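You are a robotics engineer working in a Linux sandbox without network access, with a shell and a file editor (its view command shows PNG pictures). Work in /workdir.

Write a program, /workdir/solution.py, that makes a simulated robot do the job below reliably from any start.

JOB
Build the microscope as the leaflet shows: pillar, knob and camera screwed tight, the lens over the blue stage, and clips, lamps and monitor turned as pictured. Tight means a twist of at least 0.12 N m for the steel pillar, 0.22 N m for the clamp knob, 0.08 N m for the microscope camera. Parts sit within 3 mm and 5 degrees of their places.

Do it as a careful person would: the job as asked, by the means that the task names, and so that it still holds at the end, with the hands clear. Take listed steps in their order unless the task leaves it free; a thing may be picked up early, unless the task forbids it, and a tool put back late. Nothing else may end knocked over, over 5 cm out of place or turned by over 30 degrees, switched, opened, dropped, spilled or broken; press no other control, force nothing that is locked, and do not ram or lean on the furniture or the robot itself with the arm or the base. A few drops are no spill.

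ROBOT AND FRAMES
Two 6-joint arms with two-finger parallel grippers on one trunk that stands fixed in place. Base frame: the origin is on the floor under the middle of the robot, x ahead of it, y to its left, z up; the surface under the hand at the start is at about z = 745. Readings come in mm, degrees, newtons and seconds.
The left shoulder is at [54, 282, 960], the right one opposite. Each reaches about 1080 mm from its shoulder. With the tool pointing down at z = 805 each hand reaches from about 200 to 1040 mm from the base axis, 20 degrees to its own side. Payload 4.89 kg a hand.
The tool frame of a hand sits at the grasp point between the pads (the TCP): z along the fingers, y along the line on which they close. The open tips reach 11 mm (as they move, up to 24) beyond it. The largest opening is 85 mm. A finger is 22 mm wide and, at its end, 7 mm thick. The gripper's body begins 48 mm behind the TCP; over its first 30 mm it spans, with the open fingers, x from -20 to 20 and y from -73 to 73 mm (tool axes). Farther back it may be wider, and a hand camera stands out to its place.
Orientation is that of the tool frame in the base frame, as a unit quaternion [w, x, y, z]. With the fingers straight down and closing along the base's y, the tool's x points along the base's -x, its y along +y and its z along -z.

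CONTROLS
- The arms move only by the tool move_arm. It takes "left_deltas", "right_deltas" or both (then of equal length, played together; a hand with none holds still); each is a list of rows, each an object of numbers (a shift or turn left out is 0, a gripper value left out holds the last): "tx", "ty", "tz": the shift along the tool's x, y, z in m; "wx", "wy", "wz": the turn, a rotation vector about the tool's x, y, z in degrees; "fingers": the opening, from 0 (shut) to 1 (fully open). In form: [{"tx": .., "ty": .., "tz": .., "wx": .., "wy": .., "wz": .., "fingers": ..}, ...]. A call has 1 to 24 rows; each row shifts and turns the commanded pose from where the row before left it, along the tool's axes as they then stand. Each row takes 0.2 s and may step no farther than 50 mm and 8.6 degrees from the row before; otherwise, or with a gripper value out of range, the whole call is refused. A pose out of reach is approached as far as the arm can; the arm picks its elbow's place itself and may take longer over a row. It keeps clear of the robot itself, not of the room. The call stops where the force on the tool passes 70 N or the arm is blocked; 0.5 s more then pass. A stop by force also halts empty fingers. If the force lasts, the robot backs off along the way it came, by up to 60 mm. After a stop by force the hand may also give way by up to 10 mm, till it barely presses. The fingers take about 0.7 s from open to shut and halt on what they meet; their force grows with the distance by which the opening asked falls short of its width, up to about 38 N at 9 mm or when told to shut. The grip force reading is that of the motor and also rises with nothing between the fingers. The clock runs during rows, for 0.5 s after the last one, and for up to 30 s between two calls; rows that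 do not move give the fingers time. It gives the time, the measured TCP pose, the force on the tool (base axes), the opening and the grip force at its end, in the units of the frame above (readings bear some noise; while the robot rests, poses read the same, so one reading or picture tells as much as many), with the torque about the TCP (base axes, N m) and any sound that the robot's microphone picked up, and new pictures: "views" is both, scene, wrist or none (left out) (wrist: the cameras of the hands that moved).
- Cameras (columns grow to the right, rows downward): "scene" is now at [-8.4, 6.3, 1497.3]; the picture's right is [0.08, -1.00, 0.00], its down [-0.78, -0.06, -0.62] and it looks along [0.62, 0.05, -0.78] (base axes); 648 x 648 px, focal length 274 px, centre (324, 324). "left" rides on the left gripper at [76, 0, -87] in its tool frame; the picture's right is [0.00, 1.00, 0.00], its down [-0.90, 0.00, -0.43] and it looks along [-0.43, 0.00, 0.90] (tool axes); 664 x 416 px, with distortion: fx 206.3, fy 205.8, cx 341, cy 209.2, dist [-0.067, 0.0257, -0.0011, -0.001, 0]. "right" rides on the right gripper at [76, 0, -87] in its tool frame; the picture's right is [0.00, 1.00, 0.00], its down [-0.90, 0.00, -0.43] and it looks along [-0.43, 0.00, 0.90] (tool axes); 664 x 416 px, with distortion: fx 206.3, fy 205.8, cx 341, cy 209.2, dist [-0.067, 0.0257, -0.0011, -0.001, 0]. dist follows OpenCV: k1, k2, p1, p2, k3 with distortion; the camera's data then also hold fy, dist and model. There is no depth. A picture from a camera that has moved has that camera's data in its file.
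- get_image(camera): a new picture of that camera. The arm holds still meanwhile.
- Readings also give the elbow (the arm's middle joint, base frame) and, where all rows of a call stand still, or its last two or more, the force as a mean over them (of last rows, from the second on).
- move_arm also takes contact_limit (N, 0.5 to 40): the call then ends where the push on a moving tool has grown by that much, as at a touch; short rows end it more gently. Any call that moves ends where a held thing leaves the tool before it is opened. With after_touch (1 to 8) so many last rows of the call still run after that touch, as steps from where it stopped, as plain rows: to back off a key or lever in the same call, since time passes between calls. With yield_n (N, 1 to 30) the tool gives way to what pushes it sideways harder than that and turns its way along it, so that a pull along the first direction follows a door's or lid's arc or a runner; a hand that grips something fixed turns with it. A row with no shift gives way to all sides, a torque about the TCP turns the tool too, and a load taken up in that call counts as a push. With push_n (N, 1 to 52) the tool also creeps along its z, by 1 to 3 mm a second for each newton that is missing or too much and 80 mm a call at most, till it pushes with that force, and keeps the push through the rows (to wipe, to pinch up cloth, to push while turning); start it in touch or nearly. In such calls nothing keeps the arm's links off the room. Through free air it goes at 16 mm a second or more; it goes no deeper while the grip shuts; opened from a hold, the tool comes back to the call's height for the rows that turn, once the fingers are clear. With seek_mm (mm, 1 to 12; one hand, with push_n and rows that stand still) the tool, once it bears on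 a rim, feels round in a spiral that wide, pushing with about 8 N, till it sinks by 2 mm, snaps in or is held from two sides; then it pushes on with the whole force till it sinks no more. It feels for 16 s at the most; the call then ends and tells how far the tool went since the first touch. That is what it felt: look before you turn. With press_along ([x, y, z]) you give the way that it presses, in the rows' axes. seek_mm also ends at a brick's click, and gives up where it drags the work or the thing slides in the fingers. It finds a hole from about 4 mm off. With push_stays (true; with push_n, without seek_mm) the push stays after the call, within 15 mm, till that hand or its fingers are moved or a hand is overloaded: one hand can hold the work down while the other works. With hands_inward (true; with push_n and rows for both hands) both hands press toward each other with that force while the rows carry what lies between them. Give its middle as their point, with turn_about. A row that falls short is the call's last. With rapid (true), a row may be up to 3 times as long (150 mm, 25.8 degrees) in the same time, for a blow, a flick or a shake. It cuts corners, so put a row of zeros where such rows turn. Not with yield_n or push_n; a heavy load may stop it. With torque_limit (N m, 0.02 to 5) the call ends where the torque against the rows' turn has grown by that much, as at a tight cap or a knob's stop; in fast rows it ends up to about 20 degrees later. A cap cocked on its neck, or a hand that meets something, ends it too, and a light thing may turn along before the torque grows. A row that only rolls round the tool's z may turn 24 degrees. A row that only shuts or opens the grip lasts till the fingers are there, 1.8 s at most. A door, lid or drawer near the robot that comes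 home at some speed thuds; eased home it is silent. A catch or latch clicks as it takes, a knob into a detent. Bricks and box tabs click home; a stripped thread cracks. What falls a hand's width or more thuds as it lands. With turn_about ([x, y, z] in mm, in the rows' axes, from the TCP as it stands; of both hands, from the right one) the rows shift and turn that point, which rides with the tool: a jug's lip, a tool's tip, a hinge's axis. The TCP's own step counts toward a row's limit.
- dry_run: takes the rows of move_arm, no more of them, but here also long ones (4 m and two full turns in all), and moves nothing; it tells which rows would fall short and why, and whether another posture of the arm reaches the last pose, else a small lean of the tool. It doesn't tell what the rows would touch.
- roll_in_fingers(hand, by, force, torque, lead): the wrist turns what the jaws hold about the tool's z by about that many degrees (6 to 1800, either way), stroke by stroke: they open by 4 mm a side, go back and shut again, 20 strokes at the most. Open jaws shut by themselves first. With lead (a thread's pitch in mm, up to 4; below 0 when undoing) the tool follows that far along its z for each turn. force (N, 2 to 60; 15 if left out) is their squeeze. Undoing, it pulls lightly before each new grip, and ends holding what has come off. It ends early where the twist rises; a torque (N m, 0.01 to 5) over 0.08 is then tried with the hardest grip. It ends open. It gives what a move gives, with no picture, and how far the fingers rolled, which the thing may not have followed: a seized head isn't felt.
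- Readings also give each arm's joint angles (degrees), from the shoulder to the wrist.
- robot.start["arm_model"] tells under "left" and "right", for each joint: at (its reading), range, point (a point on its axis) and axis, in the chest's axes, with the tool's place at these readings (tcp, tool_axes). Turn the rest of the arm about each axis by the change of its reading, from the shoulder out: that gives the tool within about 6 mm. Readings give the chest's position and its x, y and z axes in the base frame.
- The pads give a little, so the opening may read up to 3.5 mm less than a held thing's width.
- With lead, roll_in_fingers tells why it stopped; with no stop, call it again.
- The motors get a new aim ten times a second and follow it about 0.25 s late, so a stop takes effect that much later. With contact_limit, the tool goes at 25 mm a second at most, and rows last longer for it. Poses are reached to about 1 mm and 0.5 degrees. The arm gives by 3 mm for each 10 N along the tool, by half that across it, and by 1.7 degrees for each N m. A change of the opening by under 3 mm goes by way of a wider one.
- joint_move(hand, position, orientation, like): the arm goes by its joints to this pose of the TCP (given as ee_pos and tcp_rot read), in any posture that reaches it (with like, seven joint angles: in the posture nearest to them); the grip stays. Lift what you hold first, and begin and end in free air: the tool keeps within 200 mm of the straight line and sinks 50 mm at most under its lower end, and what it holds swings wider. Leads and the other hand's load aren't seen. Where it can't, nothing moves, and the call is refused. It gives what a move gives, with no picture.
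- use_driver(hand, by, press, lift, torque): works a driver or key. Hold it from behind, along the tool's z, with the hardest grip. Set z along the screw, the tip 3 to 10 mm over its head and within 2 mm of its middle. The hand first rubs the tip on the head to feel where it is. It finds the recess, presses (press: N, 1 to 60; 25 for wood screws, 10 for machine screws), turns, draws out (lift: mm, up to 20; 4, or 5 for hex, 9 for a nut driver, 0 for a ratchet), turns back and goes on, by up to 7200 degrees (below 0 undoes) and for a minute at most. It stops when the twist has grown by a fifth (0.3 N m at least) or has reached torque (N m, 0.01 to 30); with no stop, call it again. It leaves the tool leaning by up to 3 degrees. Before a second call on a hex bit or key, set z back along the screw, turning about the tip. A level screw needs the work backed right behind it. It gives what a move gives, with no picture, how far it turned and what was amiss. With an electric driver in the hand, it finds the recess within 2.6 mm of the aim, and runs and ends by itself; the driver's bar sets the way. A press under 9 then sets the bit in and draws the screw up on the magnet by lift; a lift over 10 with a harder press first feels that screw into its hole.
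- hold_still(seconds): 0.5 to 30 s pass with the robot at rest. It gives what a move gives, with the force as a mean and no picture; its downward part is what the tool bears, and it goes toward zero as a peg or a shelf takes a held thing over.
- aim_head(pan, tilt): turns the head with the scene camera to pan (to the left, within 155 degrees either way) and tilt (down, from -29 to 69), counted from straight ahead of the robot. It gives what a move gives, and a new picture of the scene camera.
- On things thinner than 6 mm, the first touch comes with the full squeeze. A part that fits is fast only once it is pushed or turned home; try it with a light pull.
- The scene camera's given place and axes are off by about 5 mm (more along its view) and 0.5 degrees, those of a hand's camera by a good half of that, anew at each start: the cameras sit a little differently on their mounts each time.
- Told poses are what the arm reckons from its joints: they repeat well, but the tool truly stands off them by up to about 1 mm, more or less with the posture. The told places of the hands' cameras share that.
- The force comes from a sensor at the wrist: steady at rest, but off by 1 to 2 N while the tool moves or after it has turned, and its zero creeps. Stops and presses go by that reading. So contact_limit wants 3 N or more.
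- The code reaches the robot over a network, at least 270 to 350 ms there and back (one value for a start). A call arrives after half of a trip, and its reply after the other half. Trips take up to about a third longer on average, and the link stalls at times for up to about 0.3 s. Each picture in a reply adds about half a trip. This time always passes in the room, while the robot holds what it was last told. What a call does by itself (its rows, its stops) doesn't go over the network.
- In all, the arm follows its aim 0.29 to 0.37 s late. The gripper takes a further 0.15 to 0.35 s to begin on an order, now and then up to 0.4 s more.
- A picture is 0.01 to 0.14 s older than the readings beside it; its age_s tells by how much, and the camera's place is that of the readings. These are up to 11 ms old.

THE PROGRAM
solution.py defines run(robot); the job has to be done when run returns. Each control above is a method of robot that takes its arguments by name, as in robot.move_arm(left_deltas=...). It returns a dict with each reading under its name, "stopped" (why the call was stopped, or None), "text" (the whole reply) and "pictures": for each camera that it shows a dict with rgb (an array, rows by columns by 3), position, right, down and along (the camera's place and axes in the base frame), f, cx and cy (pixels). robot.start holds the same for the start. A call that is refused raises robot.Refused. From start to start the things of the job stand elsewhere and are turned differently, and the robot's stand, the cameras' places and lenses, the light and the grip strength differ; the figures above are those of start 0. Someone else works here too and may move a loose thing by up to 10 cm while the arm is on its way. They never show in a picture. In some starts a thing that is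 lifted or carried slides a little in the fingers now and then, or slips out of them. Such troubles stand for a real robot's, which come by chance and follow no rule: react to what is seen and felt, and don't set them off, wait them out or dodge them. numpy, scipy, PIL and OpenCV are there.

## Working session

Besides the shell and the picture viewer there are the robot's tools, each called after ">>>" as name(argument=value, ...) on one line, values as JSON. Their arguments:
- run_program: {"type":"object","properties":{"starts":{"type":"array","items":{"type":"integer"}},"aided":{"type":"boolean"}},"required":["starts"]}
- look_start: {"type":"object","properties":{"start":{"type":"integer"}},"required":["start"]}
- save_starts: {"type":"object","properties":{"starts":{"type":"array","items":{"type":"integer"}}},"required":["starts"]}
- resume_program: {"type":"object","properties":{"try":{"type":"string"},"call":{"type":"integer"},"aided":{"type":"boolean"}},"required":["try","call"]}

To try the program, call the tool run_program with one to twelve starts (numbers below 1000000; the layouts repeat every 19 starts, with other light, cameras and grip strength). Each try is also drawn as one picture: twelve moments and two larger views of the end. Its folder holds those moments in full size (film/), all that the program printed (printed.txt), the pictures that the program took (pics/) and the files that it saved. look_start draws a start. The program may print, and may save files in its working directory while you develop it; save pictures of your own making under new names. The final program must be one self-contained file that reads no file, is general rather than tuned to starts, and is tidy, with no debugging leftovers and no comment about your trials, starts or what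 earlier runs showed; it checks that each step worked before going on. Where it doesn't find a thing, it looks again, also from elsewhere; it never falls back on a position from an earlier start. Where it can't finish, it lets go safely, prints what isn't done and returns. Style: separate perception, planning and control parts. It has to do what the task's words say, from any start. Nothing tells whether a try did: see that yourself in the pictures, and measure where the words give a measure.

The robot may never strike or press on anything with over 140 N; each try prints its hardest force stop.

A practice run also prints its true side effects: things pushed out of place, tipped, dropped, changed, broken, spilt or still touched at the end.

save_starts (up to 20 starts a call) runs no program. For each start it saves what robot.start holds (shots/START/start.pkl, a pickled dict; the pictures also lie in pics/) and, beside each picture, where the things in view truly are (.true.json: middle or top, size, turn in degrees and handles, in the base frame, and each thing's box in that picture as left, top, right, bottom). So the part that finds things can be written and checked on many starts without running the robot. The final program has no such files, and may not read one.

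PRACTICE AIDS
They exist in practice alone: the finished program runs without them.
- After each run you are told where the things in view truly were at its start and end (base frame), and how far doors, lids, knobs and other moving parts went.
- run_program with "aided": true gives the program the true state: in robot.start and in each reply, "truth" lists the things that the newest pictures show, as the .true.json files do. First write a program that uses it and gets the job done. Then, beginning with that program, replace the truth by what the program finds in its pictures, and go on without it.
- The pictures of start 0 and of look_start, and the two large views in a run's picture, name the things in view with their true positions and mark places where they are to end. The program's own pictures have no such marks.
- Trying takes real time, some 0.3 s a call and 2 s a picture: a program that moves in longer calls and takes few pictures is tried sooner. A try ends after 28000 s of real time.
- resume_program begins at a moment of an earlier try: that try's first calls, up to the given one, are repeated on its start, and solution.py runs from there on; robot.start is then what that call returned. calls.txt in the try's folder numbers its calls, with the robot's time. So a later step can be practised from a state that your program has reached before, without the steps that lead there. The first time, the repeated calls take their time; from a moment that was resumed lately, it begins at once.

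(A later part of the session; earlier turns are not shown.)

```bash
cd /workdir && cat runs/*/replies.txt | grep -v "^clock\|^left_\|^right_\|^--\|^####\|^chest\|^head\|^left joints\|^right joints" | sed 's/-\?[0-9]\+\(\.[0-9]\+\)\?/N/g; s/left\|right/H/g' | sort | uniq -c | sort -rn | cut -c1-420 | head -30; python3 - <<'E'
import pickle,glob
seen=set()
for f in sorted(glob.glob('/workdir/runs/00*/rec/*.pkl')):
    d=pickle.load(open(f,'rb')); k=(d['call'][0],str(d.get('stopped'))[:25], 'seek_mm' in d['call'][1])
    if k not in seen: seen.add(k); print(k[0],k[2],repr(d.get('stopped')),[x for x in d if not x.startswith(('left','right','chest','head'))])
E
```

```text
     26 stopped in row N (H hand): the force on the tool changed by as much as was asked; the commanded pose now lies on the row's line, as far along as the tool got
     22 stops so far: N, the hardest at N N
     22 H hand out of reach, approached as far as the arm can: row N (row N: joint N at its end (N is at the shoulder); short by N mm and N degrees)
     14 strokes: N
     14 fingers rolled: N
      6 taken
      5 stopped: the twist at the wrist rose to the torque asked for
      3 the H tool went since the first touch: [N, N, N]
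      3 stopped in row N (H hand): the force on the tool passed its limit at N N (the readings are from after the stop); the commanded pose is now the measured one
      2 stopped: the arm has no room for the strokes
      1 stopped in row N (H hand): the torque grew by the amount asked; the commanded pose is now the measured one
      1 stopped in row N (H hand): it sank and bears again, or is held from two sides; the commanded pose is now the measured one
      1 every row is in reach
      1 H hand would fall short: row N, N (row N: the arm would meet the other arm; short by N mm and N degrees; no clear posture reaches the last pose from here)
      1 H hand out of reach, approached as far as the arm can: row N (row N: the arm would meet the other arm; short by N mm and N degrees)
start False None ['stopped', 'text', 'clock', 'truth', 'pictures', 'arm_model', 'call']
move_arm False None ['stopped', 'text', 'clock', 'truth', 'pictures', 'call']
move_arm False "stopped in row 3 (left hand): the force on the tool changed by as much as was asked; the commanded pose now lies on the row's line, as far along as the tool got" ['stopped', 'text', 'clock', 'stopped in row 3 (left hand)', 'truth', 'pictures', 'call']
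move_arm False "stopped in row 5 (left hand): the force on the tool changed by as much as was asked; the commanded pose now lies on the row's line, as far along as the tool got" ['stopped', 'text', 'clock', 'stopped in row 5 (left hand)', 'truth', 'pictures', 'call']
move_arm False "stopped in row 11 (left hand): the force on the tool changed by as much as was asked; the commanded pose now lies on the row's line, as far along as the tool got" ['stopped', 'text', 'clock', 'stopped in row 11 (left hand)', 'truth', 'pictures', 'call']
move_arm False "stopped in row 17 (left hand): the force on the tool changed by as much as was asked; the commanded pose now lies on the row's line, as far along as the tool got" ['stopped', 'text', 'clock', 'stopped in row 17 (left hand)', 'truth', 'pictures', 'call']
get_image False None ['stopped', 'text', 'taken', 'truth', 'pictures', 'call']
dry_run False None ['stopped', 'text', 'truth', 'pictures', 'call']
move_arm False "stopped in row 13 (left hand): the force on the tool changed by as much as was asked; the commanded pose now lies on the row's line, as far along as the tool got" ['stopped', 'text', 'clock', 'stopped in row 13 (left hand)', 'truth', 'pictures', 'call']
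move_arm False "stopped in row 14 (right hand): the force on the tool changed by as much as was asked; the commanded pose now lies on the row's line, as far along as the tool got" ['stopped', 'text', 'clock', 'stopped in row 14 (right hand)', 'truth', 'pictures', 'call']
move_arm False 'stopped in row 3 (right hand): the torque grew by the amount asked; the commanded pose is now the measured one' ['stopped', 'text', 'clock', 'stopped in row 3 (right hand)', 'truth', 'pictures', 'call']
roll_in_fingers False 'the arm has no room for the strokes' ['stopped', 'text', 'clock', 'fingers rolled', 'strokes', 'truth', 'pictures', 'call']
roll_in_fingers False 'the twist at the wrist rose to the torque asked for' ['stopped', 'text', 'clock', 'fingers rolled', 'strokes', 'truth', 'pictures', 'call']
move_arm False "stopped in row 7 (left hand): the force on the tool changed by as much as was asked; the commanded pose now lies on the row's line, as far along as the tool got" ['stopped', 'text', 'clock', 'stopped in row 7 (left hand)', 'truth', 'pictures', 'call']
move_arm False "stopped in row 8 (left hand): the force on the tool changed by as much as was asked; the commanded pose now lies on the row's line, as far along as the tool got" ['stopped', 'text', 'clock', 'stopped in row 8 (left hand)', 'truth', 'pictures', 'call']
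move_arm False "stopped in row 6 (left hand): the force on the tool changed by as much as was asked; the commanded pose now lies on the row's line, as far along as the tool got" ['stopped', 'text', 'clock', 'stopped in row 6 (left hand)', 'truth', 'pictures', 'call']
move_arm False "stopped in row 19 (left hand): the force on the tool changed by as much as was asked; the commanded pose now lies on the row's line, as far along as the tool got" ['stopped', 'text', 'clock', 'stopped in row 19 (left hand)', 'truth', 'pictures', 'call']
move_arm False "stopped in row 13 (right hand): the force on the tool changed by as much as was asked; the commanded pose now lies on the row's line, as far along as the tool got" ['stopped', 'text', 'clock', 'stopped in row 13 (right hand)', 'truth', 'pictures', 'call']
roll_in_fingers False None ['stopped', 'text', 'clock', 'fingers rolled', 'strokes', 'truth', 'pictures', 'call']
move_arm False "stopped in row 9 (right hand): the force on the tool changed by as much as was asked; the commanded pose now lies on the row's line, as far along as the tool got" ['stopped', 'text', 'clock', 'stopped in row 9 (right hand)', 'truth', 'pictures', 'call']
move_arm True None ['stopped', 'text', 'clock', 'the right tool went since the first touch', 'truth', 'pictures', 'call']
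move_arm False "stopped in row 18 (right hand): the force on the tool changed by as much as was asked; the commanded pose now lies on the row's line, as far along as the tool got" ['stopped', 'text', 'clock', 'stopped in row 18 (right hand)', 'truth', 'pictures', 'call']
move_arm False "stopped in row 22 (right hand): the force on the tool changed by as much as was asked; the commanded pose now lies on the row's line, as far along as the tool got" ['stopped', 'text', 'clock', 'stopped in row 22 (right hand)', 'truth', 'pictures', 'call']
move_arm False "stopped in row 10 (right hand): the force on the tool changed by as much as was asked; the commanded pose now lies on the row's line, as far along as the tool got" ['stopped', 'text', 'clock', 'stopped in row 10 (right hand)', 'truth', 'pictures', 'call']
move_arm True 'stopped in row 4 (right hand): it sank and bears again, or is held from two sides; the commanded pose is now the measured one' ['stopped', 'text', 'clock', 'the right tool went since the first touch', 'stopped in row 4 (right hand)', 'truth', 'pictures', 'call']
move_arm False "stopped in row 11 (right hand): the force on the tool changed by as much as was asked; the commanded pose now lies on the row's line, as far along as the tool got" ['stopped', 'text', 'clock', 'stopped in row 11 (right hand)', 'truth', 'pictures', 'call']
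```

```bash
cd /workdir && python3 - <<'E'
import pickle,glob
for f in sorted(glob.glob('/workdir/runs/0[01]*/rec/*.pkl')):
    if '011_' in f or '012_' in f: continue
    d=pickle.load(open(f,'rb')); n,k=d['call']
    if n=='roll_in_fingers' or ('push_n' in k and 'right_deltas' in k and 'seek_mm' not in k):
        kk={a:(b if not a.endswith('deltas') else (len(b),b[0])) for a,b in k.items() if a not in('hand','views')}
        print(f[14:17],f[-8:-4],str(kk).replace("'",''),str(d['stopped'])[:30],d.get('fingers rolled'),d.get('strokes'),'j6',prev.get('right_joint angles',[0])[-1],d['right_joint angles'][-1],'z',prev.get('right_ee_pos',[0]*3)[2],d['right_ee_pos'][2],'w',d['right_opening'],'tq',d['right_torque'][2],'fz',d['right_wrist_force'][2])
    if 'right_ee_pos' in d: prev=d
E
```

```text
006 0061 {right_deltas: (4, {}), push_n: 8} None None None j6 41.7 41.6 z 908.2 908.2 w 20.1 tq -0.01 fz 4.3
006 0062 {right_deltas: (3, {wz: 10}), push_n: 8, torque_limit: 0.3} None None None j6 41.6 71.7 z 908.2 908.1 w 20.1 tq 0.02 fz 2.7
006 0063 {right_deltas: (3, {wz: 10}), push_n: 8, torque_limit: 0.3} None None None j6 71.7 101.6 z 908.1 908.0 w 20.1 tq 0.03 fz 4.4
006 0064 {right_deltas: (3, {wz: 10}), push_n: 8, torque_limit: 0.3} None None None j6 101.6 131.4 z 908.0 907.8 w 20.1 tq 0.07 fz 3.3
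006 0065 {right_deltas: (3, {wz: 10}), push_n: 8, torque_limit: 0.3} stopped in row 3 (right hand): None None j6 131.4 141.5 z 907.8 907.5 w 20.1 tq 0.06 fz -5.0
006 0067 {by: 720, force: 30, torque: 0.2, lead: 1.5} the arm has no room for the st 136.0 4 j6 140.5 175.3 z 907.5 912.1 w 19.5 tq 0.02 fz -3.4
006 0069 {by: 720, force: 30, torque: 0.2, lead: 1.5} the twist at the wrist rose to 137.0 3 j6 175.3 141.7 z 912.1 875.4 w 85.2 tq 0.05 fz -3.4
006 0071 {by: 720, force: 30, torque: 0.2, lead: 1.5} the arm has no room for the st 137.0 4 j6 141.7 175.3 z 875.4 883.2 w 20.1 tq 0.04 fz -3.4
007 0055 {by: 720, force: 30, torque: 0.2, lead: 1.25} None 720.0 5 j6 -48.3 131.5 z 908.9 905.2 w 31.3 tq 0.09 fz -4.5
007 0057 {by: 720, force: 30, torque: 0.2, lead: 1.25} the twist at the wrist rose to 670.0 6 j6 131.5 71.8 z 905.2 903.2 w 31.3 tq 0.06 fz -3.4
007 0059 {by: 720, force: 30, torque: 0.2, lead: 1.25} the twist at the wrist rose to 0.0 2 j6 71.8 75.0 z 903.3 903.4 w 31.3 tq 0.06 fz -4.0
007 0061 {by: 720, force: 30, torque: 0.2, lead: 1.25} the twist at the wrist rose to 0.0 2 j6 75.0 77.5 z 903.4 903.4 w 31.3 tq 0.06 fz -3.8
009 0023 {by: 720, force: 30, torque: 0.3, lead: 1.25} None 720.0 5 j6 -48.1 131.4 z 943.3 941.0 w 53.6 tq 0.1 fz -4.0
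009 0025 {by: 720, force: 30, torque: 0.3, lead: 1.25} None 720.0 5 j6 131.4 131.4 z 941.0 940.2 w 53.6 tq 0.09 fz -4.1
009 0027 {by: 720, force: 30, torque: 0.3, lead: 1.25} None 720.0 5 j6 131.4 130.9 z 940.2 938.8 w 53.3 tq 0.1 fz -4.1
009 0029 {by: 720, force: 30, torque: 0.3, lead: 1.25} the twist at the wrist rose to 8.0 2 j6 130.9 -32.0 z 938.8 939.5 w 52.4 tq 0.01 fz -0.4
009 0072 {by: 720, force: 30, torque: 0.13, lead: 0.8} None 720.0 5 j6 -59.2 120.2 z 960.4 959.5 w 65.1 tq 0.11 fz -4.3
009 0074 {by: 720, force: 30, torque: 0.13, lead: 0.8} None 720.0 5 j6 120.2 120.5 z 959.5 959.6 w 65.1 tq 0.11 fz -3.8
009 0076 {by: 720, force: 30, torque: 0.13, lead: 0.8} None 720.0 5 j6 120.5 120.1 z 959.6 960.6 w 65.1 tq 0.1 fz -4.5
010 0009 {right_deltas: (10, {}), push_n: 8, push_stays: True} None None None j6 -40.0 -40.2 z 960.8 960.3 w 44.0 tq 0.1 fz 9.1
010 0010 {right_deltas: (10, {wz: 1.5}), push_n: 8, push_stays: True, torque_limit: 0.16} None None None j6 -40.2 -28.2 z 960.3 960.3 w 44.0 tq 0.08 fz 9.2
010 0011 {right_deltas: (10, {wz: 1.5}), push_n: 8, push_stays: True, torque_limit: 0.16} None None None j6 -28.2 -16.3 z 960.3 960.2 w 44.0 tq 0.11 fz 7.0
010 0012 {right_deltas: (10, {wz: 1.5}), push_n: 8, push_stays: True, torque_limit: 0.16} None None None j6 -16.3 -4.4 z 960.2 960.2 w 44.0 tq 0.13 fz 8.5
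010 0013 {right_deltas: (10, {}), push_n: 16, push_stays: True} None None None j6 -4.4 -4.1 z 960.2 959.7 w 44.0 tq 0.15 fz 15.0
010 0014 {right_deltas: (10, {wz: 1.5}), push_n: 16, push_stays: True, torque_limit: 0.16} None None None j6 -4.1 7.8 z 959.7 959.7 w 44.0 tq 0.21 fz 15.2
010 0015 {right_deltas: (10, {wz: 1.5}), push_n: 16, push_stays: True, torque_limit: 0.16} None None None j6 7.8 19.6 z 959.7 959.5 w 44.0 tq 0.22 fz 14.8
010 0016 {right_deltas: (10, {wz: 1.5}), push_n: 16, push_stays: True, torque_limit: 0.16} None None None j6 19.6 32.0 z 959.5 959.2 w 44.0 tq 0.19 fz 14.0
010 0017 {right_deltas: (10, {}), push_n: 25, push_stays: True} None None None j6 32.0 31.8 z 959.2 958.6 w 44.0 tq 0.23 fz 24.8
010 0018 {right_deltas: (10, {wz: 1.5}), push_n: 25, push_stays: True, torque_limit: 0.16} None None None j6 31.8 43.8 z 958.6 958.4 w 44.0 tq 0.27 fz 25.3
010 0019 {right_deltas: (10, {wz: 1.5}), push_n: 25, push_stays: True, torque_limit: 0.16} None None None j6 43.8 55.8 z 958.4 958.2 w 44.0 tq 0.34 fz 24.8
010 0020 {right_deltas: (10, {wz: 1.5}), push_n: 25, push_stays: True, torque_limit: 0.16} None None None j6 55.8 67.7 z 958.2 957.8 w 44.0 tq 0.28 fz 24.3
```

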